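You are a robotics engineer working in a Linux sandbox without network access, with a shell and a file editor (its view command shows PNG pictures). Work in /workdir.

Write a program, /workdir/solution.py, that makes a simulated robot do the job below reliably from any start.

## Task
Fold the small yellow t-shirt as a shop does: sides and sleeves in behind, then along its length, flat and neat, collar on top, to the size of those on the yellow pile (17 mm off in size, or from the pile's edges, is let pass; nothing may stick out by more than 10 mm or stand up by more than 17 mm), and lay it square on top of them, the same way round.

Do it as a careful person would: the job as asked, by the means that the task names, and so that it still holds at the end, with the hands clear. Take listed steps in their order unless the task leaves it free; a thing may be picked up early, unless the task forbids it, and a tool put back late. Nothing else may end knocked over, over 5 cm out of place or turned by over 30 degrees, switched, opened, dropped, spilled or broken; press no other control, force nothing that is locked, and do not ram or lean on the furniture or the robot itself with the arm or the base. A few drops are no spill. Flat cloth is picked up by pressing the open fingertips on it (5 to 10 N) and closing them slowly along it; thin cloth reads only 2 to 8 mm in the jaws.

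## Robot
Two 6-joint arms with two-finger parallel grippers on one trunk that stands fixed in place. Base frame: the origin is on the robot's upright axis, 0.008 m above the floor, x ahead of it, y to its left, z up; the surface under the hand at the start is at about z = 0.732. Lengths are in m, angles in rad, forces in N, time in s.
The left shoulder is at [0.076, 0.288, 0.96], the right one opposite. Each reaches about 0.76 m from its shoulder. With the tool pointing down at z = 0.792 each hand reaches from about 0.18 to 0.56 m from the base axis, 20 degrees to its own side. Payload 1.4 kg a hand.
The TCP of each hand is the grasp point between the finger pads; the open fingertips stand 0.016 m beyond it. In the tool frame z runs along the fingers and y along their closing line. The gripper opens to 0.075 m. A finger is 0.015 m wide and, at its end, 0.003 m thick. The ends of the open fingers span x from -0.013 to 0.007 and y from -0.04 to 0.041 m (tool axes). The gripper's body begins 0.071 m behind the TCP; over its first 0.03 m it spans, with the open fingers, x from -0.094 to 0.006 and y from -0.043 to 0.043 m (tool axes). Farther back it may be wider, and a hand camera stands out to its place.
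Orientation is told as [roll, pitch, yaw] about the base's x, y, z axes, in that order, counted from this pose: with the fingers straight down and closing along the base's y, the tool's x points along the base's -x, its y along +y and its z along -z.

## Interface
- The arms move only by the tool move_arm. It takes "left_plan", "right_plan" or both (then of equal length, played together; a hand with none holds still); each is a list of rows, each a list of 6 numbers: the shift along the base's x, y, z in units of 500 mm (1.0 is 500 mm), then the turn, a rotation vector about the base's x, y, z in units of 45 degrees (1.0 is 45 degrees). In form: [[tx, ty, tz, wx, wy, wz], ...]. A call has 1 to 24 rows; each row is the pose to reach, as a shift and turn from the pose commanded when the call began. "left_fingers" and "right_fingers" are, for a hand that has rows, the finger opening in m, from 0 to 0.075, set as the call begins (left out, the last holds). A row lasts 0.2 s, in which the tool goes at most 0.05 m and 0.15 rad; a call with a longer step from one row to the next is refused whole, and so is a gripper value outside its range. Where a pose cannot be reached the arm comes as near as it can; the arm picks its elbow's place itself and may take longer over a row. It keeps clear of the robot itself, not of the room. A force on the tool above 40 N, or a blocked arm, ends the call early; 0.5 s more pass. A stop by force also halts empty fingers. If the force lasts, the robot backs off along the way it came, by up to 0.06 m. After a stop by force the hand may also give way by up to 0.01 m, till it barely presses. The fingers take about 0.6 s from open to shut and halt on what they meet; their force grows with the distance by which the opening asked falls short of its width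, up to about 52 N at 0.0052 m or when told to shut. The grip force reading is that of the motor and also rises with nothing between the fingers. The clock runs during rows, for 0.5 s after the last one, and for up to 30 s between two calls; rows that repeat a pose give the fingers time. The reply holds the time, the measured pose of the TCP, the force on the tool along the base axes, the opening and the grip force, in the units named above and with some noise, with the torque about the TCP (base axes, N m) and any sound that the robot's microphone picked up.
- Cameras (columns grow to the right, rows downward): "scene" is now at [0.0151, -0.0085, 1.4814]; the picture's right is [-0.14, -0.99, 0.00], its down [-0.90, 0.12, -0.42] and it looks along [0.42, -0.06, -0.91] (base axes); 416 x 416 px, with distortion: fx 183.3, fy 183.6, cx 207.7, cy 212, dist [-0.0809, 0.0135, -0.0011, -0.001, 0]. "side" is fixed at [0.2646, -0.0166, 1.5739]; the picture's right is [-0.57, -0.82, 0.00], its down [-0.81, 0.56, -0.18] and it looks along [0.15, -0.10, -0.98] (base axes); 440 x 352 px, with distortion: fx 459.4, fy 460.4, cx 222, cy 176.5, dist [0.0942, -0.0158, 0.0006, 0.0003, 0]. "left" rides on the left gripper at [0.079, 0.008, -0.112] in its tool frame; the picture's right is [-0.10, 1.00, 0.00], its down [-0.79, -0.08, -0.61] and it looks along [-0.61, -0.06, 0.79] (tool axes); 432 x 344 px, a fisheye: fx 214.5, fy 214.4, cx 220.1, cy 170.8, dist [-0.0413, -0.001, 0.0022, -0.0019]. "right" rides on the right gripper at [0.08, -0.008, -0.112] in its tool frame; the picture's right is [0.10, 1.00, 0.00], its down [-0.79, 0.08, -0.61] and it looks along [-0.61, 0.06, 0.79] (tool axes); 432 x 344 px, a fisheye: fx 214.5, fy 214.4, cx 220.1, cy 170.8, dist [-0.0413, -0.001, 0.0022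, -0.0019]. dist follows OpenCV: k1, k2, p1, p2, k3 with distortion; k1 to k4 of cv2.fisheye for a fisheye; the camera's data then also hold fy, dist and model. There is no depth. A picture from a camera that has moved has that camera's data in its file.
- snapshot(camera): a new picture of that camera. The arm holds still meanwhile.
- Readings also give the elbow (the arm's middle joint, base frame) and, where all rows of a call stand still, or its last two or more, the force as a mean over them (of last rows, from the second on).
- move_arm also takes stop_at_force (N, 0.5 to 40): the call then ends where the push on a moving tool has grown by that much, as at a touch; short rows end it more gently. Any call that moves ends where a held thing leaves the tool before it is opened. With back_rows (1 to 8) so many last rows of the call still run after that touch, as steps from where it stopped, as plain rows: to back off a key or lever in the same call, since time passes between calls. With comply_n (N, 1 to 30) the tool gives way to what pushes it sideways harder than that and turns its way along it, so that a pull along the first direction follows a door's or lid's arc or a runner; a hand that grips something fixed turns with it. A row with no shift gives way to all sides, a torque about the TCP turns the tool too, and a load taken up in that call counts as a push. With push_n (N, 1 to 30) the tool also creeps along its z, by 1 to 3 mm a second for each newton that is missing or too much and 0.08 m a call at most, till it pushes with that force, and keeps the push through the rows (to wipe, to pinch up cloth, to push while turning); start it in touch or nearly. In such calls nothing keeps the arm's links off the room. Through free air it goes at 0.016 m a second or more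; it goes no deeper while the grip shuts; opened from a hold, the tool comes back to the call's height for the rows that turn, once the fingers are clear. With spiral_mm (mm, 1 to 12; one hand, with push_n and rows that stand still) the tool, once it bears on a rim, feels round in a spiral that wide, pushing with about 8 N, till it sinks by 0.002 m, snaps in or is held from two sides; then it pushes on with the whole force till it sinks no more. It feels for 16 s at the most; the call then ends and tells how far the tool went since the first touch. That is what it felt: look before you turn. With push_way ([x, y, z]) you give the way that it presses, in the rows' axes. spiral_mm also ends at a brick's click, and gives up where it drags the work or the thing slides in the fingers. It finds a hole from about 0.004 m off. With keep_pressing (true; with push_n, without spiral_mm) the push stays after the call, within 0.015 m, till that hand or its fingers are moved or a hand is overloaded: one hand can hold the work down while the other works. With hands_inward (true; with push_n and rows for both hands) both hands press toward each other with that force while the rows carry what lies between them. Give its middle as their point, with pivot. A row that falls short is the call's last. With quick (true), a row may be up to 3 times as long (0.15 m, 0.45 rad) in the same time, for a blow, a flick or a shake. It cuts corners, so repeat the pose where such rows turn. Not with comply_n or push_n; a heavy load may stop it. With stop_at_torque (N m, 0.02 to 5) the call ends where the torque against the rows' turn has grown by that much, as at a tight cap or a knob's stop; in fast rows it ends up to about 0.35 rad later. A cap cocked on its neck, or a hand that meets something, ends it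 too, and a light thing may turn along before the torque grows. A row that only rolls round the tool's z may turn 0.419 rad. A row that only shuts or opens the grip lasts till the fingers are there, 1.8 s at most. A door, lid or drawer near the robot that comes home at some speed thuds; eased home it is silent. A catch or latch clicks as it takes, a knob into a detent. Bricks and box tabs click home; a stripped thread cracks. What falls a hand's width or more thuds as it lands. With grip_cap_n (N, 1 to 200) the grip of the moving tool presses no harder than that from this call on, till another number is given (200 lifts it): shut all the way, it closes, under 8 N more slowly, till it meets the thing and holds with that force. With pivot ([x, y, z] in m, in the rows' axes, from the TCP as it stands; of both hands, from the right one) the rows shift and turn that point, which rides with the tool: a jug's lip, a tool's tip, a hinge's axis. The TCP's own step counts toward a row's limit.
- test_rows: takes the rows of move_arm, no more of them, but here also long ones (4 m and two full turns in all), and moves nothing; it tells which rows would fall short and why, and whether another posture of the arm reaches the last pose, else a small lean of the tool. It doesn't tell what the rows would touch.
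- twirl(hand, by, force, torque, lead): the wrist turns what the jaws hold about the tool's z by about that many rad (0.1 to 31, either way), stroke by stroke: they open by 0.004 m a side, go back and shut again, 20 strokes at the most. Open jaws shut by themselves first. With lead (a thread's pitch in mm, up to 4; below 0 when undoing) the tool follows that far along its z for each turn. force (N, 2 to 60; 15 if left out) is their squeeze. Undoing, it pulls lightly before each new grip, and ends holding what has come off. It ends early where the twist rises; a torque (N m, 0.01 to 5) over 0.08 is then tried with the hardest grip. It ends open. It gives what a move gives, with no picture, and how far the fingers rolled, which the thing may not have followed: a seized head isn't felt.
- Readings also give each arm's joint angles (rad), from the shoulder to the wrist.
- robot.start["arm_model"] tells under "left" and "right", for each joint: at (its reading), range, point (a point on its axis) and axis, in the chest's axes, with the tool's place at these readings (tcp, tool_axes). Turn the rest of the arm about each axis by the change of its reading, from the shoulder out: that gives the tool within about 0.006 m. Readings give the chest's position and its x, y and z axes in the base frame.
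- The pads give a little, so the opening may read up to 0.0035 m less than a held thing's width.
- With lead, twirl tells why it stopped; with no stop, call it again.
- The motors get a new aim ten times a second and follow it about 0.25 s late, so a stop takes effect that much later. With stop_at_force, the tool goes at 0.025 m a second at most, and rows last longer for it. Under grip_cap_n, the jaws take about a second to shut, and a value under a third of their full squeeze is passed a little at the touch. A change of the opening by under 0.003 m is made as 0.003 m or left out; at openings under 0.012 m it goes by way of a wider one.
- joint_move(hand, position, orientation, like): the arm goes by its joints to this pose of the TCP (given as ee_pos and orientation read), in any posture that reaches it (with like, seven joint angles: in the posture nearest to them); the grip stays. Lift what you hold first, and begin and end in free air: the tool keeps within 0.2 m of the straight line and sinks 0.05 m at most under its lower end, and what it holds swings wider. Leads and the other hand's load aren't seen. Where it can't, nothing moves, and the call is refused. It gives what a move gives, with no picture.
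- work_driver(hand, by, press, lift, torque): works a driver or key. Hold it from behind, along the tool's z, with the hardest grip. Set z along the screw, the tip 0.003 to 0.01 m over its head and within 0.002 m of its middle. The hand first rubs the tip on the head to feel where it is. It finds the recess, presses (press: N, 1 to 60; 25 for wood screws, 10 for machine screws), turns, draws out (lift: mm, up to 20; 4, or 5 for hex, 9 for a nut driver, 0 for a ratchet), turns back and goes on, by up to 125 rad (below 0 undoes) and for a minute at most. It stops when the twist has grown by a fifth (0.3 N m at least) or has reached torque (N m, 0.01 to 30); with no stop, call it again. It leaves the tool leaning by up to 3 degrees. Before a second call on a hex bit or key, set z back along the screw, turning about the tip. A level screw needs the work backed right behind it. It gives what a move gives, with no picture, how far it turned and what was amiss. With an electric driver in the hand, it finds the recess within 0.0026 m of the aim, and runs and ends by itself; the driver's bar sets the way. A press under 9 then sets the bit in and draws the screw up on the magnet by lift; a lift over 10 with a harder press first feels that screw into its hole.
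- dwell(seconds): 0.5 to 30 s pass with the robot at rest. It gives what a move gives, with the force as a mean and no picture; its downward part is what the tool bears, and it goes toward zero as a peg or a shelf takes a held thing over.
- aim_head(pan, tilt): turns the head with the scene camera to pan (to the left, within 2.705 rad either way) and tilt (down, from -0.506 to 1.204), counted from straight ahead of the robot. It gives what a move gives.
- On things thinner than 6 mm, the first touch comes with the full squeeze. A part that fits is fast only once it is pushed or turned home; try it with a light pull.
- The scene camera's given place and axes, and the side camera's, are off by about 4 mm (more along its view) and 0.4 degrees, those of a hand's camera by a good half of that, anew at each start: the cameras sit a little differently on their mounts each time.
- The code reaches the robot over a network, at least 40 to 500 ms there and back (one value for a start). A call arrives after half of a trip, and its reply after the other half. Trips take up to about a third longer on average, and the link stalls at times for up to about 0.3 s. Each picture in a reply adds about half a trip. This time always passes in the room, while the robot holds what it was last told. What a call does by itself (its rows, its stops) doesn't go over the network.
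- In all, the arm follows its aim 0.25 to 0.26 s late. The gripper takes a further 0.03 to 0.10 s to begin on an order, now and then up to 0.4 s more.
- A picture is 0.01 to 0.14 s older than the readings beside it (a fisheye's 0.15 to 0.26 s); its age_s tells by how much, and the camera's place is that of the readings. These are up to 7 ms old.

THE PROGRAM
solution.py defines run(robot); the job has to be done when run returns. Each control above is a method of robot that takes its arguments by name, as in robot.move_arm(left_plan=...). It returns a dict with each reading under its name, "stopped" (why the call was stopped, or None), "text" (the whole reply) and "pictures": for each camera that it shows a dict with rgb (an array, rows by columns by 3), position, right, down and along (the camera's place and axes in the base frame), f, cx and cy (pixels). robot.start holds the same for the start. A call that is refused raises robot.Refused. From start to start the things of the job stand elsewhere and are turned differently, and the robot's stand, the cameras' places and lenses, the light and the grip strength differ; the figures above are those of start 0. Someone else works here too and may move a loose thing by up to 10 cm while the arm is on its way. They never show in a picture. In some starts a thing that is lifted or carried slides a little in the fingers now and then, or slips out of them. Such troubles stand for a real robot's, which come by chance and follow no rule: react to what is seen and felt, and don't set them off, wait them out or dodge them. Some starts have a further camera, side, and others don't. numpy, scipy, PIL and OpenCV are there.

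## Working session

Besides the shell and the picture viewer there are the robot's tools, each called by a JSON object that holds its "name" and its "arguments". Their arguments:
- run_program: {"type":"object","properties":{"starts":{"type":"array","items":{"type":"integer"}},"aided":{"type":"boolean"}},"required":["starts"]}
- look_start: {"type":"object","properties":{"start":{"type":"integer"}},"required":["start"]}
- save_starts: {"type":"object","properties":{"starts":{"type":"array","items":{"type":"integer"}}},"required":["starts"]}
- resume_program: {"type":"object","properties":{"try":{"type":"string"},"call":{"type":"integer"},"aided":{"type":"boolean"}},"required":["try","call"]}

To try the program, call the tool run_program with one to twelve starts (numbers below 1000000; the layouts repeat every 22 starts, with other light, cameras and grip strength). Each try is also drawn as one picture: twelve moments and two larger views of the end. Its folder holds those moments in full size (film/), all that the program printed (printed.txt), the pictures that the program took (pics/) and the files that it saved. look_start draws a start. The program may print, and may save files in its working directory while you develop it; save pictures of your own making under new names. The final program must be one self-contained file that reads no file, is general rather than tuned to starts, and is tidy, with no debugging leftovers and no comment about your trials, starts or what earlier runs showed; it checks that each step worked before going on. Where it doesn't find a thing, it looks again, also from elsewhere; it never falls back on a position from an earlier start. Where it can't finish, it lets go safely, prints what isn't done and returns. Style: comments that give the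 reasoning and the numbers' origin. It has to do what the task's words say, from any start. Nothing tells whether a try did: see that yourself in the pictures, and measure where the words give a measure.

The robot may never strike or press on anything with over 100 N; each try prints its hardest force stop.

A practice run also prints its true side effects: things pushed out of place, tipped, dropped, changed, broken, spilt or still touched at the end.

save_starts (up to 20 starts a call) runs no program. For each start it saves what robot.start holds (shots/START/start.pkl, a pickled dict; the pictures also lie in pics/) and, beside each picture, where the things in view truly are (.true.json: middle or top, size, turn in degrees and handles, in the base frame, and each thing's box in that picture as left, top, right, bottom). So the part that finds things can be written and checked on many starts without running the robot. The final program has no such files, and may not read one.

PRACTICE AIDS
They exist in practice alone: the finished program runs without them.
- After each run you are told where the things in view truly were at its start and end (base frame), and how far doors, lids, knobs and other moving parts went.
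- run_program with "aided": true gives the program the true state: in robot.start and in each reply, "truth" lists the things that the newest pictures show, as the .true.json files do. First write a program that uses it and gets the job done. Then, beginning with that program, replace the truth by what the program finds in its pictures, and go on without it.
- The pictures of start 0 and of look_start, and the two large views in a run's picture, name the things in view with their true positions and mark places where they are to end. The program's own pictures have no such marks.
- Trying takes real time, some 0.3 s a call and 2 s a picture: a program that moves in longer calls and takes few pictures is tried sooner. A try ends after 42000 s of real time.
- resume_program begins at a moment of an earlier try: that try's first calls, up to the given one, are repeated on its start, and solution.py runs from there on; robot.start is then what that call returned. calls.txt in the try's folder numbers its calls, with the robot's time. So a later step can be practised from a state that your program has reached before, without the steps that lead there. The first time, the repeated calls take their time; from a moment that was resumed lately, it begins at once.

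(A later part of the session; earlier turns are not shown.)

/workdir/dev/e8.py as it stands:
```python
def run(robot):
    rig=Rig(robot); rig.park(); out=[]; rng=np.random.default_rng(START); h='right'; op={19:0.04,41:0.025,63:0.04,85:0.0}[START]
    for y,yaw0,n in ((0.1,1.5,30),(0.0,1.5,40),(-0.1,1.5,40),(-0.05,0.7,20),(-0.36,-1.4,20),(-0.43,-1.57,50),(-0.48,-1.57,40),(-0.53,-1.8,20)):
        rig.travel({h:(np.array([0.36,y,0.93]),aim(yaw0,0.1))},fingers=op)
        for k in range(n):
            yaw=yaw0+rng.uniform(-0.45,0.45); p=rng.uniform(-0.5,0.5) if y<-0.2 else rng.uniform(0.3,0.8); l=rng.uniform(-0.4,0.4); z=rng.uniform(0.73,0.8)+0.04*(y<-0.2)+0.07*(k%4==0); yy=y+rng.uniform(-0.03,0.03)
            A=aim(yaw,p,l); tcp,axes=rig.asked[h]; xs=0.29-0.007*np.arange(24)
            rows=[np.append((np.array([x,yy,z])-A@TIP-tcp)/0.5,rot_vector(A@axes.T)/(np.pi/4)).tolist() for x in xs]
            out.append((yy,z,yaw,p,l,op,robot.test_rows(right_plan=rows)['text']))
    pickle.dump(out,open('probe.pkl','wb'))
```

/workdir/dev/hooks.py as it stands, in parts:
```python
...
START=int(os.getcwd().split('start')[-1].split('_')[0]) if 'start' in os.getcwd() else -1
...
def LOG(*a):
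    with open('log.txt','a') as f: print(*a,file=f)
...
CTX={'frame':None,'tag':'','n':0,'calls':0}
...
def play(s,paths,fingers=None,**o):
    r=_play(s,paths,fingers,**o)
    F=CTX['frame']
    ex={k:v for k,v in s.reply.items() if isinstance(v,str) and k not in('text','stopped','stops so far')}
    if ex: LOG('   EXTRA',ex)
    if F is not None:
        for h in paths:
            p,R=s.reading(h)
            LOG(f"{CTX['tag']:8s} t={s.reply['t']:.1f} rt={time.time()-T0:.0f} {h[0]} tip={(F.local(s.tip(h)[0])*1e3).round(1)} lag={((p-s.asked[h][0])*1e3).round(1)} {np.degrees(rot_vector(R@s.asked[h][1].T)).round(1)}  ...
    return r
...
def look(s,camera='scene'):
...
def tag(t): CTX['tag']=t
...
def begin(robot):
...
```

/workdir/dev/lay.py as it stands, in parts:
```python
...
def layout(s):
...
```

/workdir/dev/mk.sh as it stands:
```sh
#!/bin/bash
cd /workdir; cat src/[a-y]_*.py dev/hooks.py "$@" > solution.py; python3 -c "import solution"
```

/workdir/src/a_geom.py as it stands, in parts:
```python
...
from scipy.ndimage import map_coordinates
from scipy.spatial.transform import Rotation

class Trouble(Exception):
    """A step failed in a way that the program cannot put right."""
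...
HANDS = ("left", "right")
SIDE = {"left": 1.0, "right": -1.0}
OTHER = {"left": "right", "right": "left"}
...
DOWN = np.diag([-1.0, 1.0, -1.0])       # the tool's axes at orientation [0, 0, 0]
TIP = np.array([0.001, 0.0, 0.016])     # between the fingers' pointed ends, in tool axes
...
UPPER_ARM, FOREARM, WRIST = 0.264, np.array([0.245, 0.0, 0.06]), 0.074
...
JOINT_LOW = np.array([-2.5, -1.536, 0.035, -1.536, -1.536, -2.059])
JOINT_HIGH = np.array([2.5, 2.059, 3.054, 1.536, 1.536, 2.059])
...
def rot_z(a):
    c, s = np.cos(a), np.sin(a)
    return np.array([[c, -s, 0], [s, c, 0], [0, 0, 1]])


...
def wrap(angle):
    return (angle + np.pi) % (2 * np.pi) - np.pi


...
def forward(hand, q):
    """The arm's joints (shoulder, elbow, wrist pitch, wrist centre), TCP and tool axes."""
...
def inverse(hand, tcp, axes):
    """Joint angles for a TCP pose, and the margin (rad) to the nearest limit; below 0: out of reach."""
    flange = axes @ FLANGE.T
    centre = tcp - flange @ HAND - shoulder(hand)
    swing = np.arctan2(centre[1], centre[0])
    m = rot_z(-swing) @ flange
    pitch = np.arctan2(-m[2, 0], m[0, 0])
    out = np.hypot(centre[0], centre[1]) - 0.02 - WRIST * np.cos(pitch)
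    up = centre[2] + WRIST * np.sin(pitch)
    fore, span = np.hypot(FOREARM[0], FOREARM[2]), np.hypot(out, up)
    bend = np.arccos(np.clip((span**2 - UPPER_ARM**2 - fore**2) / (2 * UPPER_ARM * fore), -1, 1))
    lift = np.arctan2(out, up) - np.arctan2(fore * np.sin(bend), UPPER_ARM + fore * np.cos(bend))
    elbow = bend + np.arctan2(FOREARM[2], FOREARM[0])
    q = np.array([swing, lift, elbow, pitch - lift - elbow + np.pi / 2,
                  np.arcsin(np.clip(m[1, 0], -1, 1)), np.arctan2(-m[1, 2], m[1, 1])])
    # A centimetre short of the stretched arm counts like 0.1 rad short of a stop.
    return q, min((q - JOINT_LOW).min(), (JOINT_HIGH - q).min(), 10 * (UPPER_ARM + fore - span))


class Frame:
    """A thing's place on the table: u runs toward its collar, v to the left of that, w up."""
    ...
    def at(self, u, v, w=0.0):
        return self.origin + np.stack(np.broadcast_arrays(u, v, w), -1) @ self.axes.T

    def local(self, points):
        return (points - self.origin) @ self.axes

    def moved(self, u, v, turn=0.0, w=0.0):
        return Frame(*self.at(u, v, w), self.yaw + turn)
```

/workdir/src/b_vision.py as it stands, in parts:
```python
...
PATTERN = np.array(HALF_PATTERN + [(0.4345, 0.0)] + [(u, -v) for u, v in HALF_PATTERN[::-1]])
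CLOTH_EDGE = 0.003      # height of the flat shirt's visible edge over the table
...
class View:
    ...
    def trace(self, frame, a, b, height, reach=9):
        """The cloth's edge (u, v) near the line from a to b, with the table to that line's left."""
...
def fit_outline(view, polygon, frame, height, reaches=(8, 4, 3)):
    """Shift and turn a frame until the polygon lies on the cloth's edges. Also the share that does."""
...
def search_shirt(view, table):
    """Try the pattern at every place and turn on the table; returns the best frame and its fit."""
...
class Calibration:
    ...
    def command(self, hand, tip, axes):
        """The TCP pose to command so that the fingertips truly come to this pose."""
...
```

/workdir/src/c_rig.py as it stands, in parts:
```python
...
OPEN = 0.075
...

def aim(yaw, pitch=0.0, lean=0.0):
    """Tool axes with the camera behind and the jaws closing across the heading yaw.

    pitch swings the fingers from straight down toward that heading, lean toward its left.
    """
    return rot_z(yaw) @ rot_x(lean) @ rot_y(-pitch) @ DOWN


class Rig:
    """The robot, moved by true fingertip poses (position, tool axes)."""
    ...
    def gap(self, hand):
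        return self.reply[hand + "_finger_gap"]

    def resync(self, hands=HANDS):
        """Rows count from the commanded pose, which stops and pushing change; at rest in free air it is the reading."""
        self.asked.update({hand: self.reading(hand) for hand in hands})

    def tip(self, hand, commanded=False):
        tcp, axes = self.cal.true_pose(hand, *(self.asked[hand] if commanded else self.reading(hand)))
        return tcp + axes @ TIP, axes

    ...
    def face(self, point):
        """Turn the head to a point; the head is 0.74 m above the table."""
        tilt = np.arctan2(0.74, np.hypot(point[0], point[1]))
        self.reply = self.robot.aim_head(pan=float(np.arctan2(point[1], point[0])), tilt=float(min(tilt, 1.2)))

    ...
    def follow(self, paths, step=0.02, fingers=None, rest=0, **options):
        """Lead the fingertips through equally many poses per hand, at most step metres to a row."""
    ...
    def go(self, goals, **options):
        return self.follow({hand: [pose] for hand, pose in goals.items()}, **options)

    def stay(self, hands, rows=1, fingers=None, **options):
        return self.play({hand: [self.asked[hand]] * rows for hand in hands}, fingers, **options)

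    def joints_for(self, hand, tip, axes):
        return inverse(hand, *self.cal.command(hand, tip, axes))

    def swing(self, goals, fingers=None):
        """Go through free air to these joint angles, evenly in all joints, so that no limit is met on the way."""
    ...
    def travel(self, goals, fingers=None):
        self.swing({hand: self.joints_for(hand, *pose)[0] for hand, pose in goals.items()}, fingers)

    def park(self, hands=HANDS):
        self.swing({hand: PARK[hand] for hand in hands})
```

{"name": "run_program", "arguments": {"starts": [19,41,63,85], "aided": true}}

```text
start 19: the program crashed; ended at 9 s after 2 calls; force stops 0; side effects: none; picture: runs/017_start19/film.png
truly, at the start (base frame, m): small yellow t-shirt middle [0.449, -0.004, 0.744], its own corners (two of the hem, then the upper outer ends) [[0.207, -0.155, 0.743], [0.229, 0.178, 0.744], [0.58, 0.24, 0.744], [0.546, -0.263, 0.744]], the middle of its top edge [0.651, -0.017, 0.743], 100% lying open
truly, at the end (base frame, m): small yellow t-shirt middle [0.449, -0.004, 0.744], its own corners (two of the hem, then the upper outer ends) [[0.207, -0.155, 0.743], [0.229, 0.178, 0.744], [0.58, 0.24, 0.744], [0.546, -0.263, 0.744]], the middle of its top edge [0.651, -0.017, 0.743], 100% lying open
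Traceback (most recent call last):
  File "solution.py", line 605, in run
    rig.travel({h:(np.array([0.36,y,0.93]),aim(yaw0,0.1))},fingers=op)
    ~~~~~~~~~~^^^^^^^^^^^^^^^^^^^^^^^^^^^^^^^^^^^^^^^^^^^^^^^^^^^^^^^^
  File "solution.py", line 502, in travel
    self.swing({hand: self.joints_for(hand, *pose)[0] for hand, pose in goals.items()}, fingers)
    ~~~~~~~~~~^^^^^^^^^^^^^^^^^^^^^^^^^^^^^^^^^^^^^^^^^^^^^^^^^^^^^^^^^^^^^^^^^^^^^^^^^^^^^^^^^^
  File "solution.py", line 499, in swing
    raise Trouble("an arm was stopped on its way: " + stopped)
<run_path>.Trouble: an arm was stopped on its way: right hand out of reach, approached as far as the arm can: row 22 (row 22: joint 4 at its end (1 is at the shoulder); short by 0.011 m and 0.035 rad)

start 41: the program crashed; ended at 8 s after 2 calls; force stops 0; side effects: none; picture: runs/017_start41/film.png
truly, at the start (base frame, m): small yellow t-shirt middle [0.449, -0.004, 0.751], its own corners (two of the hem, then the upper outer ends) [[0.207, -0.155, 0.75], [0.229, 0.178, 0.751], [0.58, 0.24, 0.751], [0.546, -0.263, 0.751]], the middle of its top edge [0.651, -0.017, 0.75], 100% lying open; folded yellow t-shirt middle [0.341, -0.481, 0.78], turned -123.0 degrees; folded yellow t-shirt middle [0.351, -0.478, 0.759], turned -126.0 degrees
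truly, at the end (base frame, m): small yellow t-shirt middle [0.449, -0.004, 0.751], its own corners (two of the hem, then the upper outer ends) [[0.207, -0.155, 0.75], [0.229, 0.178, 0.751], [0.58, 0.24, 0.751], [0.546, -0.263, 0.751]], the middle of its top edge [0.651, -0.017, 0.75], 100% lying open; folded yellow t-shirt middle [0.341, -0.481, 0.78], turned -123.0 degrees; folded yellow t-shirt middle [0.351, -0.478, 0.759], turned -126.0 degrees
Traceback (most recent call last):
  File "solution.py", line 605, in run
    rig.travel({h:(np.array([0.36,y,0.93]),aim(yaw0,0.1))},fingers=op)
    ~~~~~~~~~~^^^^^^^^^^^^^^^^^^^^^^^^^^^^^^^^^^^^^^^^^^^^^^^^^^^^^^^^
  File "solution.py", line 502, in travel
    self.swing({hand: self.joints_for(hand, *pose)[0] for hand, pose in goals.items()}, fingers)
    ~~~~~~~~~~^^^^^^^^^^^^^^^^^^^^^^^^^^^^^^^^^^^^^^^^^^^^^^^^^^^^^^^^^^^^^^^^^^^^^^^^^^^^^^^^^^
  File "solution.py", line 499, in swing
    raise Trouble("an arm was stopped on its way: " + stopped)
<run_path>.Trouble: an arm was stopped on its way: right hand out of reach, approached as far as the arm can: row 19 (row 19: joint 4 at its end (1 is at the shoulder); short by 0.03 m and 0.087 rad)

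start 63: the program crashed; ended at 7 s after 2 calls; force stops 0; side effects: none; picture: runs/017_start63/film.png
truly, at the start (base frame, m): small yellow t-shirt middle [0.449, -0.004, 0.745], its own corners (two of the hem, then the upper outer ends) [[0.207, -0.155, 0.744], [0.229, 0.178, 0.745], [0.58, 0.24, 0.745], [0.546, -0.263, 0.745]], the middle of its top edge [0.651, -0.017, 0.744], 100% lying open; folded yellow t-shirt middle [0.341, -0.481, 0.774], turned -123.0 degrees; folded yellow t-shirt middle [0.351, -0.478, 0.752], turned -126.0 degrees
truly, at the end (base frame, m): small yellow t-shirt middle [0.449, -0.004, 0.745], its own corners (two of the hem, then the upper outer ends) [[0.207, -0.155, 0.744], [0.229, 0.178, 0.745], [0.58, 0.24, 0.745], [0.546, -0.263, 0.745]], the middle of its top edge [0.651, -0.017, 0.744], 100% lying open; folded yellow t-shirt middle [0.341, -0.481, 0.774], turned -123.0 degrees; folded yellow t-shirt middle [0.351, -0.478, 0.752], turned -126.0 degrees; ear plug box middle [0.745, -0.526, 0.772], turned -96.0 degrees
Traceback (most recent call last):
  File "solution.py", line 605, in run
    rig.travel({h:(np.array([0.36,y,0.93]),aim(yaw0,0.1))},fingers=op)
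    ~~~~~~~~~~^^^^^^^^^^^^^^^^^^^^^^^^^^^^^^^^^^^^^^^^^^^^^^^^^^^^^^^^
  File "solution.py", line 502, in travel
    self.swing({hand: self.joints_for(hand, *pose)[0] for hand, pose in goals.items()}, fingers)
    ~~~~~~~~~~^^^^^^^^^^^^^^^^^^^^^^^^^^^^^^^^^^^^^^^^^^^^^^^^^^^^^^^^^^^^^^^^^^^^^^^^^^^^^^^^^^
  File "solution.py", line 499, in swing
    raise Trouble("an arm was stopped on its way: " + stopped)
<run_path>.Trouble: an arm was stopped on its way: right hand out of reach, approached as far as the arm can: row 18 (row 18: joint 4 at its end (1 is at the shoulder); short by 0.01 m and 0.035 rad)

start 85: the program crashed; ended at 9 s after 2 calls; force stops 0; side effects: none; picture: runs/017_start85/film.png
truly, at the start (base frame, m): small yellow t-shirt middle [0.449, -0.004, 0.741], its own corners (two of the hem, then the upper outer ends) [[0.207, -0.155, 0.741], [0.229, 0.178, 0.741], [0.58, 0.24, 0.742], [0.546, -0.263, 0.742]], the middle of its top edge [0.651, -0.017, 0.741], 100% lying open; folded yellow t-shirt middle [0.341, -0.481, 0.77], turned -123.0 degrees; folded yellow t-shirt middle [0.351, -0.478, 0.749], turned -126.0 degrees
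truly, at the end (base frame, m): small yellow t-shirt middle [0.449, -0.004, 0.741], its own corners (two of the hem, then the upper outer ends) [[0.207, -0.155, 0.741], [0.229, 0.178, 0.741], [0.58, 0.24, 0.742], [0.546, -0.263, 0.742]], the middle of its top edge [0.651, -0.017, 0.741], 100% lying open; folded yellow t-shirt middle [0.341, -0.481, 0.77], turned -123.0 degrees; folded yellow t-shirt middle [0.351, -0.478, 0.749], turned -126.0 degrees
Traceback (most recent call last):
  File "solution.py", line 605, in run
    rig.travel({h:(np.array([0.36,y,0.93]),aim(yaw0,0.1))},fingers=op)
    ~~~~~~~~~~^^^^^^^^^^^^^^^^^^^^^^^^^^^^^^^^^^^^^^^^^^^^^^^^^^^^^^^^
  File "solution.py", line 502, in travel
    self.swing({hand: self.joints_for(hand, *pose)[0] for hand, pose in goals.items()}, fingers)
    ~~~~~~~~~~^^^^^^^^^^^^^^^^^^^^^^^^^^^^^^^^^^^^^^^^^^^^^^^^^^^^^^^^^^^^^^^^^^^^^^^^^^^^^^^^^^
  File "solution.py", line 499, in swing
    raise Trouble("an arm was stopped on its way: " + stopped)
<run_path>.Trouble: an arm was stopped on its way: right hand out of reach, approached as far as the arm can: row 21 (row 21: joint 4 at its end (1 is at the shoulder); short by 0.032 m and 0.087 rad)
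```

```bash
cd /workdir && cat > dev/plate.py <<'E'
import pickle,re,glob
exec(open('/workdir/src/a_geom.py').read()); exec(open('/workdir/src/c_rig.py').read())
from scipy.optimize import least_squares
o=sum([pickle.load(open(f,'rb')) for f in glob.glob('runs/017_*/probe.pkl')],[]); D=[]; free=[]
for y,z,yaw,p,l,op,t in o:
    m=re.search(r"\(row (\d+): ([^;]*); short by ([\d.]+)",t)
    if m and m[1]=='1': continue
    if m and 'body' in m[2]: D.append((0.29-0.007*(int(m[1])-1)+min(0.011,float(m[3])),y,z,yaw,p,l,op))
    else: free.append((0.29-0.007*(int(m[1])-3) if m else 0.135,y,z,yaw,p,l,op))
D=np.array(D); free=np.array(free); np.set_printoptions(suppress=True,precision=3,linewidth=160); print(len(D),len(free))
def prep(D):
    A=np.array([aim(*d[3:6]) for d in D]); T=D[:,:3]-A@TIP
    J=np.array([forward('right',inverse('right',t,a)[0])[0] for t,a in zip(T,A)]); return A,T,J,D[:,6]
PD,PF=prep(D),prep(free)
def clear(x,P):
    A,T,J,op=P; fx,z0,z1,ye,rw,rw2=x[:6]; S=x[6:].reshape(-1,4); pts=[J[:,3],J[:,2]]; R=[rw,rw2]
    for k,(a,b,c,r) in enumerate(S):
        for s in ((1,) if k==0 else (1,-1)):
            pts.append(T+A[:,:,0]*a+A[:,:,1]*(s*(b+(op/2 if k==1 else 0*op)))[:,None]+A[:,:,2]*c); R.append(r)
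    Q=np.stack(pts,1); d=np.stack([Q[...,0]-fx,abs(Q[...,1])-ye,np.maximum(z0-Q[...,2],Q[...,2]-z1)],-1)
    return np.linalg.norm(d.clip(0),axis=-1)+d.max(-1).clip(None,0)-np.array(R)
if __name__=='__main__':
  x0=np.array([0.135,0.80,0.87,0.42,0.045,0.045, 0.08,-0.008,-0.125,0.03, -0.02,0.01,-0.05,0.02, -0.04,0.05,-0.1,0.02, -0.07,0.02,-0.1,0.03]); res=[]
  for k in range(20):
    r=least_squares(lambda x:np.concatenate([clear(x,PD).min(1)/0.003,clear(x,PF).min(1).clip(None,0)/0.003,(x-x0)/0.03]),x0+np.random.default_rng(k).normal(0,0.015,len(x0))*(k>0),loss='soft_l1',max_nfev=60); res.append(r)
  for best in sorted(res,key=lambda r:r.cost)[:3]:
    c=clear(best.x,PD); print(best.x[:6],'\n',best.x[6:].reshape(-1,4),best.cost,np.percentile(c.min(1),[0,5,50,95,100]),np.bincount(c.argmin(1)),clear(best.x,PF).min())
  d=D[(D[:,1]>-0.2)&(D[:,3]>1.2)&(D[:,2]<0.765)&(D[:,5]>-0.1)&(D[:,6]>0.01)]; print(d[np.argsort(d[:,5])][::2])
E
python3 dev/plate.py
```

```text
0 0Traceback (most recent call last):
  File "/workdir/dev/plate.py", line 14, in <module>
    PD,PF=prep(D),prep(free)
          ~~~~^^^
  File "/workdir/dev/plate.py", line 12, in prep
    A=np.array([aim(*d[3:6]) for d in D]); T=D[:,:3]-A@TIP
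                                             ~^^^^^^
IndexError: too many indices for array: array is 1-dimensional, but 2 were indexed
```

```bash
cd /workdir && sed -i 's/np.array(\[0.36,y,0.93\]),aim(yaw0,0.1)/np.array([0.36,y,0.92]),aim(yaw0,0.5 if y>-0.2 else 0.1)/; s/for k in range(n):/for k in range(2*n):/' dev/e8.py && sed -i 's/017_/018_/' dev/plate.py && dev/mk.sh dev/e8.py
```

```text
(no output)
```

{"name": "run_program", "arguments": {"starts": [19,41], "aided": true}}

```text
start 19: the program ran to its end; ended at 210 s after 530 calls; force stops 0; side effects: none; picture: runs/018_start19/film.png
truly, at the start (base frame, m): small yellow t-shirt middle [0.449, -0.004, 0.744], its own corners (two of the hem, then the upper outer ends) [[0.207, -0.155, 0.743], [0.229, 0.178, 0.744], [0.58, 0.24, 0.744], [0.546, -0.263, 0.744]], the middle of its top edge [0.651, -0.017, 0.743], 100% lying open
truly, at the end (base frame, m): small yellow t-shirt middle [0.449, -0.004, 0.744], its own corners (two of the hem, then the upper outer ends) [[0.207, -0.155, 0.743], [0.229, 0.178, 0.744], [0.58, 0.24, 0.744], [0.546, -0.263, 0.744]], the middle of its top edge [0.651, -0.017, 0.743], 100% lying open; folded yellow t-shirt middle [0.341, -0.481, 0.773], turned -123.0 degrees; folded yellow t-shirt middle [0.351, -0.478, 0.752], turned -126.0 degrees; shoe cover box middle [0.734, -0.6, 0.779], turned -100.0 degrees; sleeve cover box middle [0.723, -0.675, 0.787], turned -98.0 degrees; ear plug box middle [0.745, -0.526, 0.772], turned -96.0 degrees; name badge box middle [0.713, -0.749, 0.772], turned -96.0 degrees

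start 41: the program ran to its end; ended at 123 s after 530 calls; force stops 0; side effects: none; picture: runs/018_start41/film.png
truly, at the start (base frame, m): small yellow t-shirt middle [0.449, -0.004, 0.751], its own corners (two of the hem, then the upper outer ends) [[0.207, -0.155, 0.75], [0.229, 0.178, 0.751], [0.58, 0.24, 0.751], [0.546, -0.263, 0.751]], the middle of its top edge [0.651, -0.017, 0.75], 100% lying open; folded yellow t-shirt middle [0.341, -0.481, 0.78], turned -123.0 degrees; folded yellow t-shirt middle [0.351, -0.478, 0.759], turned -126.0 degrees
truly, at the end (base frame, m): small yellow t-shirt middle [0.449, -0.004, 0.751], its own corners (two of the hem, then the upper outer ends) [[0.207, -0.155, 0.75], [0.229, 0.178, 0.751], [0.58, 0.24, 0.751], [0.546, -0.263, 0.751]], the middle of its top edge [0.651, -0.017, 0.75], 100% lying open; folded yellow t-shirt middle [0.341, -0.481, 0.78], turned -123.0 degrees; folded yellow t-shirt middle [0.351, -0.478, 0.759], turned -126.0 degrees; shoe cover box middle [0.734, -0.6, 0.786], turned -100.0 degrees; sleeve cover box middle [0.723, -0.675, 0.794], turned -98.0 degrees; ear plug box middle [0.745, -0.526, 0.779], turned -96.0 degrees; name badge box middle [0.713, -0.749, 0.779], turned -96.0 degrees
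```

```bash
cd /workdir && python3 dev/plate.py
```

```text
741 272
[0.147 0.79  0.857 0.424 0.045 0.045] 
 [[ 0.089 -0.01  -0.128  0.03 ]
 [-0.003 -0.003 -0.004  0.03 ]
 [-0.007 -0.026 -0.06   0.035]
 [-0.08   0.004 -0.072  0.058]] 425.9547913359862 [-0.011 -0.005  0.     0.006  0.041] [  1   0 110 107 114  97 196 101  15] -0.009483437983874868
[0.148 0.793 0.857 0.425 0.045 0.045] 
 [[ 0.089 -0.01  -0.128  0.03 ]
 [-0.006 -0.005 -0.008  0.033]
 [-0.004  0.029 -0.062  0.031]
 [-0.08   0.004 -0.072  0.056]] 427.3156109321182 [-0.009 -0.005  0.     0.006  0.042] [  1   0 109 120 130 185  78 102  16] -0.009366449174338161
[0.148 0.793 0.857 0.425 0.045 0.045] 
 [[ 0.089 -0.01  -0.128  0.03 ]
 [-0.006 -0.005 -0.008  0.033]
 [-0.004  0.029 -0.062  0.031]
 [-0.08   0.004 -0.072  0.056]] 427.3162731752426 [-0.009 -0.005  0.     0.006  0.042] [  1   0 109 120 130 185  78 102  16] -0.009368496358257448
[[ 0.217  0.116  0.76   1.402  0.599 -0.098  0.025]
 [ 0.222  0.1    0.733  1.805  0.764 -0.086  0.04 ]
 [ 0.219 -0.118  0.746  1.615  0.345 -0.068  0.04 ]
 [ 0.213  0.083  0.755  1.434  0.463 -0.061  0.025]
 [ 0.209  0.107  0.754  1.546  0.513 -0.056  0.025]
 [ 0.22  -0.12   0.756  1.852  0.432 -0.049  0.025]
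 [ 0.219 -0.029  0.76   1.279  0.354 -0.039  0.04 ]
 [ 0.211  0.011  0.731  1.576  0.603 -0.027  0.025]
 [ 0.221 -0.024  0.755  1.273  0.521 -0.016  0.04 ]
 [ 0.217 -0.104  0.755  1.427  0.643 -0.002  0.04 ]
 [ 0.222  0.02   0.744  1.212  0.555  0.005  0.04 ]
 [ 0.205 -0.076  0.738  1.555  0.732  0.011  0.025]
 [ 0.208  0.125  0.752  1.696  0.69   0.031  0.04 ]
 [ 0.214 -0.014  0.749  1.328  0.365  0.042  0.04 ]
 [ 0.208 -0.111  0.733  1.907  0.75   0.056  0.04 ]
 [ 0.223 -0.021  0.748  1.22   0.79   0.079  0.04 ]
 [ 0.206  0.107  0.754  1.365  0.556  0.082  0.025]
 [ 0.206  0.012  0.75   1.564  0.696  0.089  0.04 ]
 [ 0.198 -0.122  0.756  1.558  0.697  0.099  0.025]
 [ 0.198 -0.107  0.732  1.805  0.607  0.109  0.025]
 [ 0.19   0.113  0.762  1.729  0.783  0.113  0.025]
 [ 0.196 -0.114  0.736  1.655  0.416  0.124  0.025]
 [ 0.197  0.094  0.739  1.907  0.648  0.127  0.025]
 [ 0.211 -0.07   0.731  1.83   0.377  0.13   0.04 ]
 [ 0.191  0.088  0.744  1.646  0.541  0.14   0.025]
 [ 0.201  0.11   0.738  1.572  0.539  0.15   0.04 ]
 [ 0.207 -0.076  0.736  1.357  0.445  0.157  0.04 ]
 [ 0.201  0.082  0.741  1.493  0.407  0.175  0.04 ]
 [ 0.203  0.094  0.75   1.88   0.353  0.178  0.025]
 [ 0.196 -0.126  0.763  1.269  0.323  0.188  0.025]
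 [ 0.194 -0.024  0.731  1.471  0.558  0.196  0.025]
 [ 0.202  0.015  0.739  1.37   0.358  0.203  0.04 ]
 [ 0.193 -0.096  0.754  1.468  0.463  0.21   0.025]
 [ 0.197 -0.097  0.739  1.947  0.605  0.214  0.04 ]
 [ 0.196  0.119  0.76   1.246  0.415  0.23   0.025]
 [ 0.189 -0.082  0.747  1.698  0.654  0.252  0.04 ]
 [ 0.19  -0.081  0.76   1.393  0.391  0.266  0.025]
 [ 0.208 -0.018  0.759  1.23   0.665  0.278  0.04 ]
 [ 0.201  0.013  0.764  1.39   0.623  0.29   0.04 ]
 [ 0.189 -0.093  0.749  1.836  0.33   0.309  0.025]
 [ 0.186  0.079  0.758  1.663  0.64   0.32   0.04 ]
 [ 0.178  0.112  0.741  1.676  0.772  0.336  0.025]
 [ 0.172 -0.09   0.747  1.769  0.762  0.361  0.025]
 [ 0.178  0.005  0.756  1.516  0.406  0.365  0.025]
 [ 0.187  0.005  0.744  1.313  0.483  0.368  0.025]
 [ 0.169 -0.001  0.741  1.836  0.79   0.377  0.025]
 [ 0.179 -0.104  0.758  1.879  0.58   0.385  0.04 ]]
```

```bash
cd /workdir && python3 - <<'E'
import re
p='src/a_geom.py'; s=open(p).read()
s=s.replace('''from scipy.spatial''','''from scipy.optimize import minimize
from scipy.spatial''')
s=s.replace('''and the margin (rad) to the nearest limit; below 0: out of reach."""''','''and the margins (rad) to the arm's limits; below 0: out of reach."""''')
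s=s.replace('''return q, min((q - JOINT_LOW).min(), (JOINT_HIGH - q).min(), 10 * (UPPER_ARM + fore - span))''','''return q, np.concatenate([q - JOINT_LOW, JOINT_HIGH - q, [10 * (UPPER_ARM + fore - span)]])''')
open(p,'w').write(s)
p='dev/hooks.py'; s=open(p).read(); s=s.replace("inverse(h,p,R)[1]:.2f","inverse(h,p,R)[1].min():.2f"); open(p,'w').write(s)
p='src/c_rig.py'; s=open(p).read()
s=s.replace('''

def aim(''','''# The robot refuses poses that bring a hand near the beam that carries its arms. Fitted to test_rows'
# answers, to 5 mm: the beam's middle and half sizes, and the hand as balls (tool x, y, z, radius)
# for the camera, the motor, the two finger roots and the two fingertips.
BEAM_MIDDLE, BEAM_HALF = np.array([0.0, 0.0, 0.824]), np.array([0.147, 0.424, 0.033])
HAND_BALLS = np.array([[0.085, 0.0, -0.12, 0.03], [-0.08, 0.0, -0.072, 0.06],
                       [-0.005, 0.028, -0.061, 0.033], [-0.005, -0.028, -0.061, 0.033],
                       [-0.004, 0.016, -0.006, 0.031], [-0.004, -0.016, -0.006, 0.031]])


def aim(''',1)
s=s.replace('''    def joints_for(self, hand, tip, axes):
        return inverse(hand, *self.cal.command(hand, tip, axes))
''','''    def room(self, hand, tip, axes):
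        """How far a pose is from the joints' limits, the robot's beam and the table; all above 0 if it will do."""
        tcp, asked = self.cal.command(hand, tip, axes)
        beyond = abs(tcp + HAND_BALLS[:, :3] @ asked.T - BEAM_MIDDLE) - BEAM_HALF
        beam = np.linalg.norm(beyond.clip(0), axis=1) + beyond.max(1).clip(max=0) - HAND_BALLS[:, 3]
        camera = (tip + axes @ (HAND_BALLS[0, :3] - TIP))[2] - HAND_BALLS[0, 3] - self.cal.table
        return np.concatenate([inverse(hand, tcp, asked)[1] - 0.1, 10 * (beam - 0.005), [10 * (camera - 0.015)]])

    def ease(self, hand, tip, angles, give):
        """The pose nearest to aim(*angles) that the arm can take; each angle may be off by its give."""
        def axes(x):
            return aim(*(angles + x * give))

        x = np.zeros(3)
        if self.room(hand, tip, axes(x)).min() < 0:
            x = minimize(lambda x: x @ x, x, method="SLSQP", bounds=[(-1, 1)] * 3,
                         constraints={"type": "ineq", "fun": lambda x: self.room(hand, tip, axes(x))}).x
            if self.room(hand, tip, axes(x)).min() < -0.005:
                raise Trouble(f"the {hand} hand can't reach {tip.round(2)}")
        return tip, axes(x)
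''')
s=s.replace('''self.swing({hand: self.joints_for(hand, *pose)[0] for hand, pose in goals.items()}, fingers)''','''self.swing({hand: inverse(hand, *self.cal.command(hand, *pose))[0] for hand, pose in goals.items()}, fingers)''')
open(p,'w').write(s)
E
cat > dev/p3.py <<'E'
DOWNWARD=dict(push_n=5,push_way=[0,0,-1])
GRASP,RELEASE,FREE=np.array([0.4,0.6,0.05]),np.array([0.6,0.6,0.5]),np.array([0.5,0.8,1.3])
SBASE=dict(t=0.55,beta=0.45,op=0.04,out=0.004,a1=0.15,op2=0.022,sweep=0.04,hend=0.016,um=0.012,du=0.012,k=0.5,rho=0.55,rho1=0.5,line=0.106,swap=False)
def plan_side(rig,F,side,h,P,extra=0.0):
    rho=P['rho']; line=P['line']; u,v=np.array([0.247,0.204])+P['t']*np.array([0.091,0.058])
    b=P['op']/2-P['out']; u+=b*np.sin(rho); v-=b*np.cos(rho); d=v-line
    def pose(s,dz=0.0,f=0.0):
        th=np.pi*s; g=(1-np.cos(th))/2; din=f*P['sweep']
        return rig.ease(h,F.at(u-din*np.sin(P['rho1'])+P['um']*np.interp(g,[0,0.4,0.88,1],[0,0,1,0])+P['du']*g,side*(line+d*np.cos(th)-din*np.cos(P['rho1'])),P['k']*d*np.sin(th)+(P['hend']+extra)*s+dz),
            (F.yaw+side*(rho-(rho+P['rho1'])*s),P['beta']+0.1*s,side*P['a1']*s),GRASP if s==0 and dz<0.02 else RELEASE if dz<0.04 else FREE)
    return dict(over=pose(0,0.07),down=pose(0,0.008),lift=pose(0.1,0.012),arc=[pose(s) for s in np.linspace(0.2,1,14)],away=[pose(1,0,1),pose(1,0.03,1)],up=pose(1,0.08))
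def pinch(rig,H,rows=2):
    rig.stay(H,5,**DOWNWARD); rig.stay(H,rows,fingers=0,**DOWNWARD); g=[round(rig.gap(h)*1e3,1) for h in H]; rig.resync(H); return g
def side_fold(rig,F,side,V,extra=0.0):
    P=dict(SBASE,**V); h='left' if (side>0)!=P['swap'] else 'right'
    try: pl=plan_side(rig,F,side,h,P,extra)
    except Trouble: h=OTHER[h]; pl=plan_side(rig,F,side,h,P,extra)
    tag('over'); rig.travel({h:pl['over']},fingers=P['op']); r0=rig.go({h:pl['down']})
    tag('press'); g=pinch(rig,[h])
    tag('lift'); rig.go({h:pl['lift']},step=0.015); rig.resync([h])
    tag('end'); r=rig.follow({h:pl['arc']},step=0.045)
    tag('open'); rig.stay([h],1,fingers=P['op2'])
    tag('away'); r2=rig.follow({h:pl['away']},step=0.012)
    tag('park'); rig.go({h:pl['up']},step=0.03); rig.park([h]); view=rig.look()
    e=view.trace(F,*[(0.02,side*0.093),(0.40,side*0.093)][::side],0.008)
    LOG('RES',side,h,V,'gap',g,'edge',edge_at(e,side),r0 or '',r or '',r2 or '')
    return view
def edge_at(e,side,us=(0.04,0.13,0.22,0.31,0.38)): return [int(round(side*1e3*np.median(e[abs(e[:,0]-u)<0.02,1]))) if (abs(e[:,0]-u)<0.02).any() else 0 for u in us]
def strip_frame(view,F,u0=0.02,u1=0.40,z=0.008):
    L=view.trace(F,(u0,0.093),(u1,0.093),z); R=view.trace(F,(u1,-0.093),(u0,-0.093),z)
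    l,r=np.polyfit(*L.T,1),np.polyfit(*R.T,1); m=(l+r)/2
    return F.moved(0,m[1],np.arctan(m[0])),np.polyval(l-r,[u0,u1])
LBASE=dict(inset=0.024,op=0.04,out=0.004,pitch=0.65,drag=0.24,k=0.75,a1=0.2,hend=0.025,sweep=0.04,uend=0.41,spread=0.0,op2=0.022)
def length_pose(rig,h,G,P,u,z,lean=0.0,give=RELEASE,dv=0.0): return rig.ease(h,G.at(u,SIDE[h]*(P['v']+dv),z),(G.yaw-SIDE[h]*np.pi/2,P['pitch'],SIDE[h]*lean),give)
def length_fold(rig,F,hem,V):
    P=dict(LBASE,**V); H=HANDS; b=P['op']/2-P['out']; P['v']=hem/2-P['inset']
    def both(*a,**k): return {h:length_pose(rig,h,a[0],P,*a[1:],**k) for h in H}
    def path(l): return {h:[p[h] for p in l] for h in H}
    tag('lover'); rig.travel(both(F,b+0.03,0.08,dv=0.03),fingers=P['op'])
    r0=rig.follow(path([both(F,b,0.03),both(F,b,0.012,give=GRASP)]))
    tag('lpress'); g=pinch(rig,H,3)
    tag('llift'); rig.go(both(F,b+0.005,0.035),step=0.015); rig.resync(H)
    uend=P['uend']-b; d=(uend-b)/2; back=max(0,F.at(b,np.array([-1,1])*P['v'])[:,0].min()-0.235); P['v']+=P['spread']
    tag('ldrag'); r0=r0 or rig.follow(path([both(F,b+0.005-back,0.035+back),both(F,b+0.005-back,P['drag']),both(F,b+0.06-back,0.17)]),step=0.03)
    view=rig.look(); e=view.trace(F,(0.3-back,0.025),(0.3-back,-0.025),0.006); far=np.median(e[:,0])
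    G=F.moved(far-0.4355,0); LOG('RES dragged',round(far-0.4355+back,3),len(e))
    tag('lend'); r=rig.follow(path([both(G,b+d-d*np.cos(np.pi*s),P['k']*d*np.sin(np.pi*s)+P['hend']*s,P['a1']*max(0,s-0.4)/0.6) for s in np.linspace(0.55,1,10)]),step=0.045); rig.look('right')
    tag('lopen'); rig.stay(H,1,fingers=P['op2'])
    tag('laway'); r2=rig.follow(path([both(G,uend+P['sweep'],P['hend']+z,P['a1']) for z in (0,0.03)]),step=0.012)
    tag('lpark'); rig.go(both(G,uend,0.11,P['a1'],dv=0.03),step=0.03); rig.park(H); view=rig.look()
    G,w=strip_frame(view,G,0.25,0.40,0.012); e=view.trace(G,(0.22,-0.06),(0.22,0.06),0.012,14); u=np.median(e[:,0]); far=view.trace(G,(0.44,0.085),(0.44,-0.085),0.015,14)
    LOG('RES len',V,'gap',g,'w',(w*1e3).round(),'fold',round(u,3),'skew %.1f'%np.degrees(np.polyfit(e[:,1],e[:,0],1)[0]),'far',np.percentile(far[:,0],[10,50,100]).round(3),r0 or '',r or '',r2 or '')
    return G.moved(u,0)
PBASE=dict(a0=0.3,op=0.04,out=0.006,over=0.06,a1=0.3,hend=0.025,sweep=0.03,L=0.22,op2=0.03,pw=1.25,uend=-0.1,flat=0.0)
def plan_place(rig,G,pile,P):
    h='right'; a=P['a0']; b=P['op']/2*np.cos(a)-P['out']; low=P['op']/2*np.sin(a)
    y0,y1=G.yaw+np.pi/2,pile.yaw-np.pi/2; ue=P['uend']; give=np.array([0.2,0.7,1.3])
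    u0=ue+P['L']+P['over']-0.02; top=pile.at(u0,0,P['L']+0.01); hub=np.array([0.32,-0.25,top[2]]); up=G.at(b+0.02,0,0.23)
    pick=[rig.ease(h,G.at(u,0,z),(y0,0,-a),g) for u,z,g in ((b,0.09,RELEASE),(b,low+0.012,np.array([0.1,0.7,0.1])),(b+0.005,0.05,give))]
    path=[rig.ease(h,G.at(b+0.02,0,z),(y0,0,-a),give) for z in (0.1,0.15,0.19,0.23)]
    path+=[rig.ease(h,up+(hub-up)*s,(y0*(1-s),0,-a*(1-s)),give) for s in np.linspace(0,1,7)[1:]]
    path+=[rig.ease(h,hub+(top-hub)*s**2,(y1*min(1,1.3*s),0,0.7*s**2),give) for s in np.linspace(0,1,9)[1:]]
    u1=ue+P['flat']
    lay=[rig.ease(h,pile.at(u0+(u1-u0)*s,0,P['hend']+(P['L']-P['hend'])*(1-s**P['pw'])),(y1,0,0.7+(P['a1']-0.7)*s),give) for s in np.linspace(0,1,16)[1:]]
    if P['flat']: lay+=[rig.ease(h,pile.at(u,0,P['hend']),(y1,0,P['a1']),give) for u in np.linspace(u1,ue,5)[1:]]
    away=[rig.ease(h,pile.at(ue-P['sweep'],0,P['hend']+z),(y1,0,P['a1']*f),give) for z,f in ((0.0,0.5),(0.06,0))]+[rig.ease(h,pile.at(-0.05,0,0.13),(y1,0,0),give)]
    return pick,path,lay,away
def above(rig,pile): return rig.ease('right',pile.at(0.03,-0.02,0.21),(pile.yaw-np.pi/2,0,0.4),FREE)
def place(rig,G,pile,V):
    P=dict(PBASE,**V); h='right'; pick,path,lay,away=plan_place(rig,G,pile,P)
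    tag('packet'); CTX['frame']=G.moved(-0.11,0); rig.travel({h:rig.ease(h,G.at(0.13,0.02,0.2),(G.yaw+np.pi/2,0,-0.4),FREE)},fingers=OPEN); rig.look(h)
    tag('pover'); rig.travel({h:pick[0]},fingers=P['op']); r=rig.go({h:pick[1]},step=0.02)
    tag('ppress'); g=pinch(rig,[h],3)
    tag('plift'); rig.go({h:pick[2]},step=0.02); rig.resync([h]); CTX['frame']=pile.moved(-0.22,0)
    tag('pturn'); r=r or rig.follow({h:path},step=0.04)
    tag('play'); r=r or rig.follow({h:lay},step=0.04); rig.look(h)
    tag('popen'); rig.stay([h],1,fingers=P['op2'])
    tag('paway'); r=r or rig.follow({h:away},step=0.015)
    LOG('RES place',V,'gap',g,r or '')
    tag('laid'); rig.travel({h:above(rig,pile)},fingers=OPEN); rig.look(h)
def profile(rig,pile):
    h='right'; y1=pile.yaw-np.pi/2; tag('prof'); up=rig.ease(h,pile.at(0,0.14,0.13),(y1,0.5,0),FREE)
    rig.travel({h:up},fingers=OPEN); rig.go({h:rig.ease(h,pile.at(0,0.14,0.01),(y1,0.7,0),FREE)}); rig.look(h); rig.go({h:up})
def pat(rig,pile):
    h='right'; y1=pile.yaw-np.pi/2; tag('pat')
    for u,v in ((0.05,0),(0.05,0.05),(0.05,-0.05),(-0.03,0)):
        up,dn=[rig.ease(h,pile.at(u,v,z),(y1,0,0),FREE) for z in (0.06,0.012)]
        rig.follow({h:[up,dn,dn,up]},step=0.03,fingers=0.04)
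    tag('patted'); rig.travel({h:above(rig,pile)},fingers=OPEN); rig.look(h)
def slide_away(rig,F,by):
    def both(u,z,give=RELEASE): return {h:rig.ease(h,F.at(u,SIDE[h]*0.11,z),(F.yaw-SIDE[h]*0.3,0.55,0),give) for h in HANDS}
    tag('slide'); rig.travel(both(0.39,0.07),fingers=0.05); rig.go(both(0.39,0.008,GRASP)); rig.stay(HANDS,4,**DOWNWARD)
    r=rig.go(both(0.39+by,0.008,GRASP),step=0.008,**DOWNWARD); rig.resync(); rig.go(both(0.39+by,0.06)); rig.resync(); rig.park()
    F2,share=search_shirt(rig.look(),F.origin[2]); LOG('RES slide',round(by,3),F.local(F2.origin).round(3),round(share,2),r or ''); CTX['frame']=F2
    return F2
def true_pile(robot,rig,F):
    rig.face(np.array([0.42,-0.25,0])); tag('pile'); rig.look()
    th=robot.snapshot(camera='scene')['truth']; sh=[t for t in th if 'own_corners' in t][0]; off=F.at(-0.003,0,0.006)-np.mean(sh['own_corners'][:2],0)
    p=max([t for t in th if t['name'].startswith('folded')],key=lambda t:t['centre'][2]); pile=Frame(*(np.array([*p['centre'][:2],p['foot_top_z'][1]])+off),wrap(np.radians(p['yaw']+90)))
    CTX['frame']=pile.moved(-0.22,0); rig.travel({'right':above(rig,pile)},fingers=OPEN); rig.look('right'); rig.park(['right']); CTX['frame']=F; rig.face(F.at(0.23,0)+[0,-0.1,0])
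    return pile
def run(robot):
    rig,F=begin(robot); V=VAR[START]; pile=true_pile(robot,rig,F)
    near=F.at(0,np.array([-0.07,0.07]))[:,0].min()
    if near<0.215: F=slide_away(rig,F,0.235-near)
    view=side_fold(rig,F,-1,V[0]); F2,share=fit_outline(view,PATTERN[:12],F,CLOTH_EDGE)
    view=side_fold(rig,F2,1,V[0],extra=0.006)
    G,w=strip_frame(view,F2); e=view.trace(G,(0,-0.075),(0,0.075),0.006); G=G.moved(np.median(e[abs(e[:,1])>0.04,0]),0)
    LOG('RES strip',(w*1e3).round(),'moved',(F.local(G.origin)[:2]*1e3).round(),'%.1f'%np.degrees(G.yaw-F.yaw))
    G=length_fold(rig,G,w[0],V[1]); place(rig,G,pile,V[2]); profile(rig,pile); pat(rig,pile); rig.park(['right'])
E
cat > dev/feas.py <<'E'
exec(open('/workdir/dev/lay.py').read().split("if __name__")[0]); exec(open('/workdir/dev/p3.py').read())
import time
class R: start=pickle.load(open('/workdir/shots/0/start.pkl','rb'))
rig=Rig(R); d=pickle.load(open('/workdir/state/cal_41.pkl','rb')); rig.cal.errors=d['errors']
def ang(A,yaw):
    M=A@DOWN.T; y,l,p=Rotation.from_matrix(rot_z(-yaw)@M).as_euler('ZXY'); return np.round([y,-p,l],1)
def T(f):
    try: return f()
    except Trouble as e: return 'X '+str(e)[-17:]
for s in range(22):
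    F,pile=layout(s); rig.cal.table=F.origin[2]; t=time.time(); out=[]
    for side in (-1,1):
        for h in HANDS[::side]:
            r=T(lambda:plan_side(rig,F,side,h,SBASE))
            if not isinstance(r,str): break
        out.append(r if isinstance(r,str) else f"{h[0]}{ang(r['down'][1],F.yaw)}{ang(r['away'][0][1],F.yaw)}")
    P=dict(LBASE,v=0.066); back=max(0,F.at(0.016,np.array([-1,1])*P['v'])[:,0].min()-0.235); G=F.moved(-0.135-back,0)
    out+=[T(lambda:ang(length_pose(rig,h,G,P,0.434,0.025,0.2)[1],F.yaw)) for h in HANDS]
    out.append(T(lambda:ang(plan_place(rig,G.moved(0.225,0),pile,PBASE)[2][-1][1],pile.yaw))); T(lambda:above(rig,pile))
    print(s,*out,round(time.time()-t,1))
E
python3 dev/feas.py | sed 's/  */ /g; s/\[ /[/g'
```

```text
0 r[-0.6 0.5 0. ][0.5 0.6 -0.1] l[0.6 0.4 0. ][-0.5 0.6 0.1] [-1.6 0.6 0.2] [1.6 0.6 -0.2] [-1.6 0. 0.3] 0.2
1 l[-0.6 0.6 -0. ][0.5 0.6 -0.1] l[0.6 0.4 0. ][-0.5 0.6 0.1] [-1.6 0.6 0.2] [1.6 0.6 -0.2] [-1.6 -0. 0.3] 0.7
2 r[-0.6 0.4 0. ][0.5 0.7 -0.1] l[0.6 0.4 0. ][-0.5 0.6 0.1] [-1.6 0.6 0.2] [1.6 0.6 -0.2] [-1.6 0. 0.3] 0.3
3 r[-0.5 0.4 0. ][0.5 0.6 -0.1] l[0.6 0.4 0. ][-0.5 0.6 0.1] [-1.6 0.6 0.2] [1.6 0.6 -0.2] [-1.6 0. 0.3] 0.2
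4 r[-0.6 0.4 0. ][0.5 0.6 -0.1] l[0.5 0.5 0. ][-0.5 0.6 0.1] [-1.6 0.6 0.2] [1.6 0.6 -0.2] [-1.6 -0. 0.3] 0.1
5 r[-0.6 0.4 0. ][0.5 0.6 -0.1] l[0.6 0.4 0. ][-0.5 0.6 0.1] [-1.6 0.6 0.2] [1.6 0.6 -0.2] [-1.6 0. 0.3] 0.1
6 X 0.68 -0.06 0.74] l[0.5 0.5 0. ][-0.5 0.6 0.1] [-1.6 0.6 0.2] [1.6 0.6 -0.2] [-1.6 -0. 0.3] 0.6
7 r[-0.6 0.4 0. ][0.6 0.8 -0.1] l[0.5 0.5 0. ][-0.5 0.6 0.1] [-1.6 0.6 0.2] [1.6 0.6 -0.2] [-1.6 -0. 0.3] 0.4
8 r[-0.5 0.5 0. ][0.5 0.6 -0.1] l[0.6 0.5 0. ][-0.5 0.6 0.1] [-1.6 0.7 0.2] [1.6 0.6 -0.2] [-1.6 -0. 0.3] 0.3
9 r[-0.6 0.4 0. ][0.5 0.6 -0.1] l[0.6 0.4 0. ][-0.5 0.6 0.1] [-1.6 0.6 0.2] [1.6 0.6 -0.2] [-1.6 -0. 0.3] 0.2
10 X [0.7 0. 0.75] l[0.6 0.4 0. ][-0.5 0.6 0.1] [-1.6 0.6 0.2] [1.5 0.7 -0.4] [-1.6 0. 0.3] 0.4
11 r[-0.6 0.4 0. ][0.5 0.6 -0.1] l[0.6 0.4 0. ][-0.5 0.6 0.1] [-1.6 0.6 0.2] [1.6 0.7 -0.2] [-1.6 -0.1 0.2] 0.1
12 r[-0.5 0.5 0. ][0.5 0.6 -0.1] l[0.6 0.4 0. ][-0.6 0.8 0.1] [-1.6 0.6 0.2] [1.6 0.6 -0.2] [-1.6 -0. 0.3] 0.3
13 r[-0.6 0.4 0. ][0.5 0.6 -0.1] l[0.6 0.4 0. ][-0.5 0.6 0.2] [-1.6 0.6 0.2] [1.6 0.6 -0.2] [-1.6 -0. 0.3] 0.3
14 r[-0.6 0.4 0. ][0.5 0.6 -0.1] l[0.6 0.5 0. ][-0.5 0.7 0.1] [-1.6 0.6 0.2] [1.6 0.6 -0.2] [-1.6 0. 0.3] 0.4
15 r[-0.6 0.4 0. ][0.5 0.6 -0.1] l[0.5 0.5 -0. ][-0.5 0.8 0.1] [-1.6 0.6 0.2] [1.6 0.6 -0.2] [-1.6 0. 0.3] 0.4
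16 r[-0.6 0.4 0. ][0.5 0.6 -0.1] l[0.5 0.4 0. ][-0.5 0.6 0.1] [-1.6 0.6 0.2] [1.6 0.6 -0.2] [-1.6 -0. 0.3] 0.3
17 r[-0.6 0.4 0. ][0.5 0.7 -0.1] l[0.6 0.4 0. ][-0.5 0.6 0.1] [-1.6 0.6 0.2] [1.6 0.6 -0.2] [-1.6 0. 0.3] 0.3
18 r[-0.5 0.5 0. ][0.5 0.8 -0.1] l[0.6 0.4 0. ][-0.5 0.6 0.1] [-1.6 0.6 0.2] [1.6 0.7 -0.2] [-1.6 0. 0.3] 0.4
19 r[-0.5 0.4 0. ][0.5 0.6 -0.1] l[0.6 0.4 0. ][-0.5 0.6 0.1] [-1.6 0.6 0.2] [1.6 0.7 -0.2] [-1.6 -0. 0.3] 0.2
20 l[-0.6 0.5 0. ][0.5 0.6 -0.1] l[0.6 0.5 0. ][-0.5 0.6 0.1] [-1.6 0.6 0.2] [1.5 0.7 -0.3] [-1.6 -0. 0.3] 0.7
21 r[-0.5 0.5 0. ][0.6 0.7 -0.1] l[0.6 0.4 0. ][-0.5 0.6 0.2] [-1.6 0.6 0.2] [1.6 0.6 -0.2] [-1.6 -0. 0.3] 0.4
```

```bash
cd /workdir && python3 - <<'E'
p='dev/p3.py'; s=open(p).read()
a=s.index('def slide_away'); b=s.index('def true_pile')
s=s[:a]+'''def slide_away(rig,F,by):
    u0,turn=(0.39,0.3) if by>0 else (0.045,1.4)
    def both(u,z,give=RELEASE): return {h:rig.ease(h,F.at(u,SIDE[h]*0.11,z),(F.yaw-SIDE[h]*turn,0.5,0),give) for h in HANDS}
    tag('slide'); rig.travel(both(u0,0.07),fingers=0.04); rig.go(both(u0,0.008,GRASP)); rig.stay(HANDS,4,**DOWNWARD)
    r=rig.go(both(u0+by,0.008,GRASP),step=0.008,**DOWNWARD); rig.resync(); rig.go(both(u0+by,0.06)); rig.resync(); rig.park()
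    F2,share=search_shirt(rig.look(),F.origin[2]); LOG('RES slide',round(by,3),F.local(F2.origin).round(3),round(share,2),r or ''); CTX['frame']=F2
    return F2
'''+s[b:]
s=s.replace("    view=side_fold(rig,F,-1","    if F.origin[0]>0.31: F=slide_away(rig,F,-0.06)\n    view=side_fold(rig,F,-1")
open(p,'w').write(s)
E
cat > dev/v.py <<'E'
VAR={0:({},{},{}),
 1:({},dict(op=0.03,sweep=0.03),dict(flat=0.04)),
 4:(dict(du=0.018,um=0.006),dict(op=0.05,sweep=0.05),dict(over=0.09,flat=0.06)),
 6:({},dict(inset=0.016),dict(a0=0.1,op=0.03)),
 7:(dict(du=0.018,um=0.0),dict(inset=0.032),dict(a0=0.5)),
 9:(dict(op=0.034,line=0.103),dict(hend=0.018),dict(flat=0.04,hend=0.018)),
 10:(dict(op=0.05,line=0.11,sweep=0.05),dict(spread=0.004),dict(flat=0.04,a0=0.1,op=0.03)),
 11:(dict(t=0.7),dict(op=0.03,sweep=0.03,inset=0.016),dict(over=0.09)),
 12:(dict(k=0.4),dict(a1=0.5),dict(flat=0.04,pw=1.5)),
 13:(dict(t=0.7,du=0.018,um=0.006),dict(k=0.6),dict(over=0.09,flat=0.06,op=0.05)),
 15:(dict(sweep=0.05,line=0.11),dict(op2=0.012),dict(flat=0.04,op2=0.015)),
 20:(dict(a1=0.5),dict(op=0.05,sweep=0.05,inset=0.016),dict(flat=0.04,a1=0.7))}
E
dev/mk.sh dev/p3.py dev/v.py
```

```text
(no output)
```

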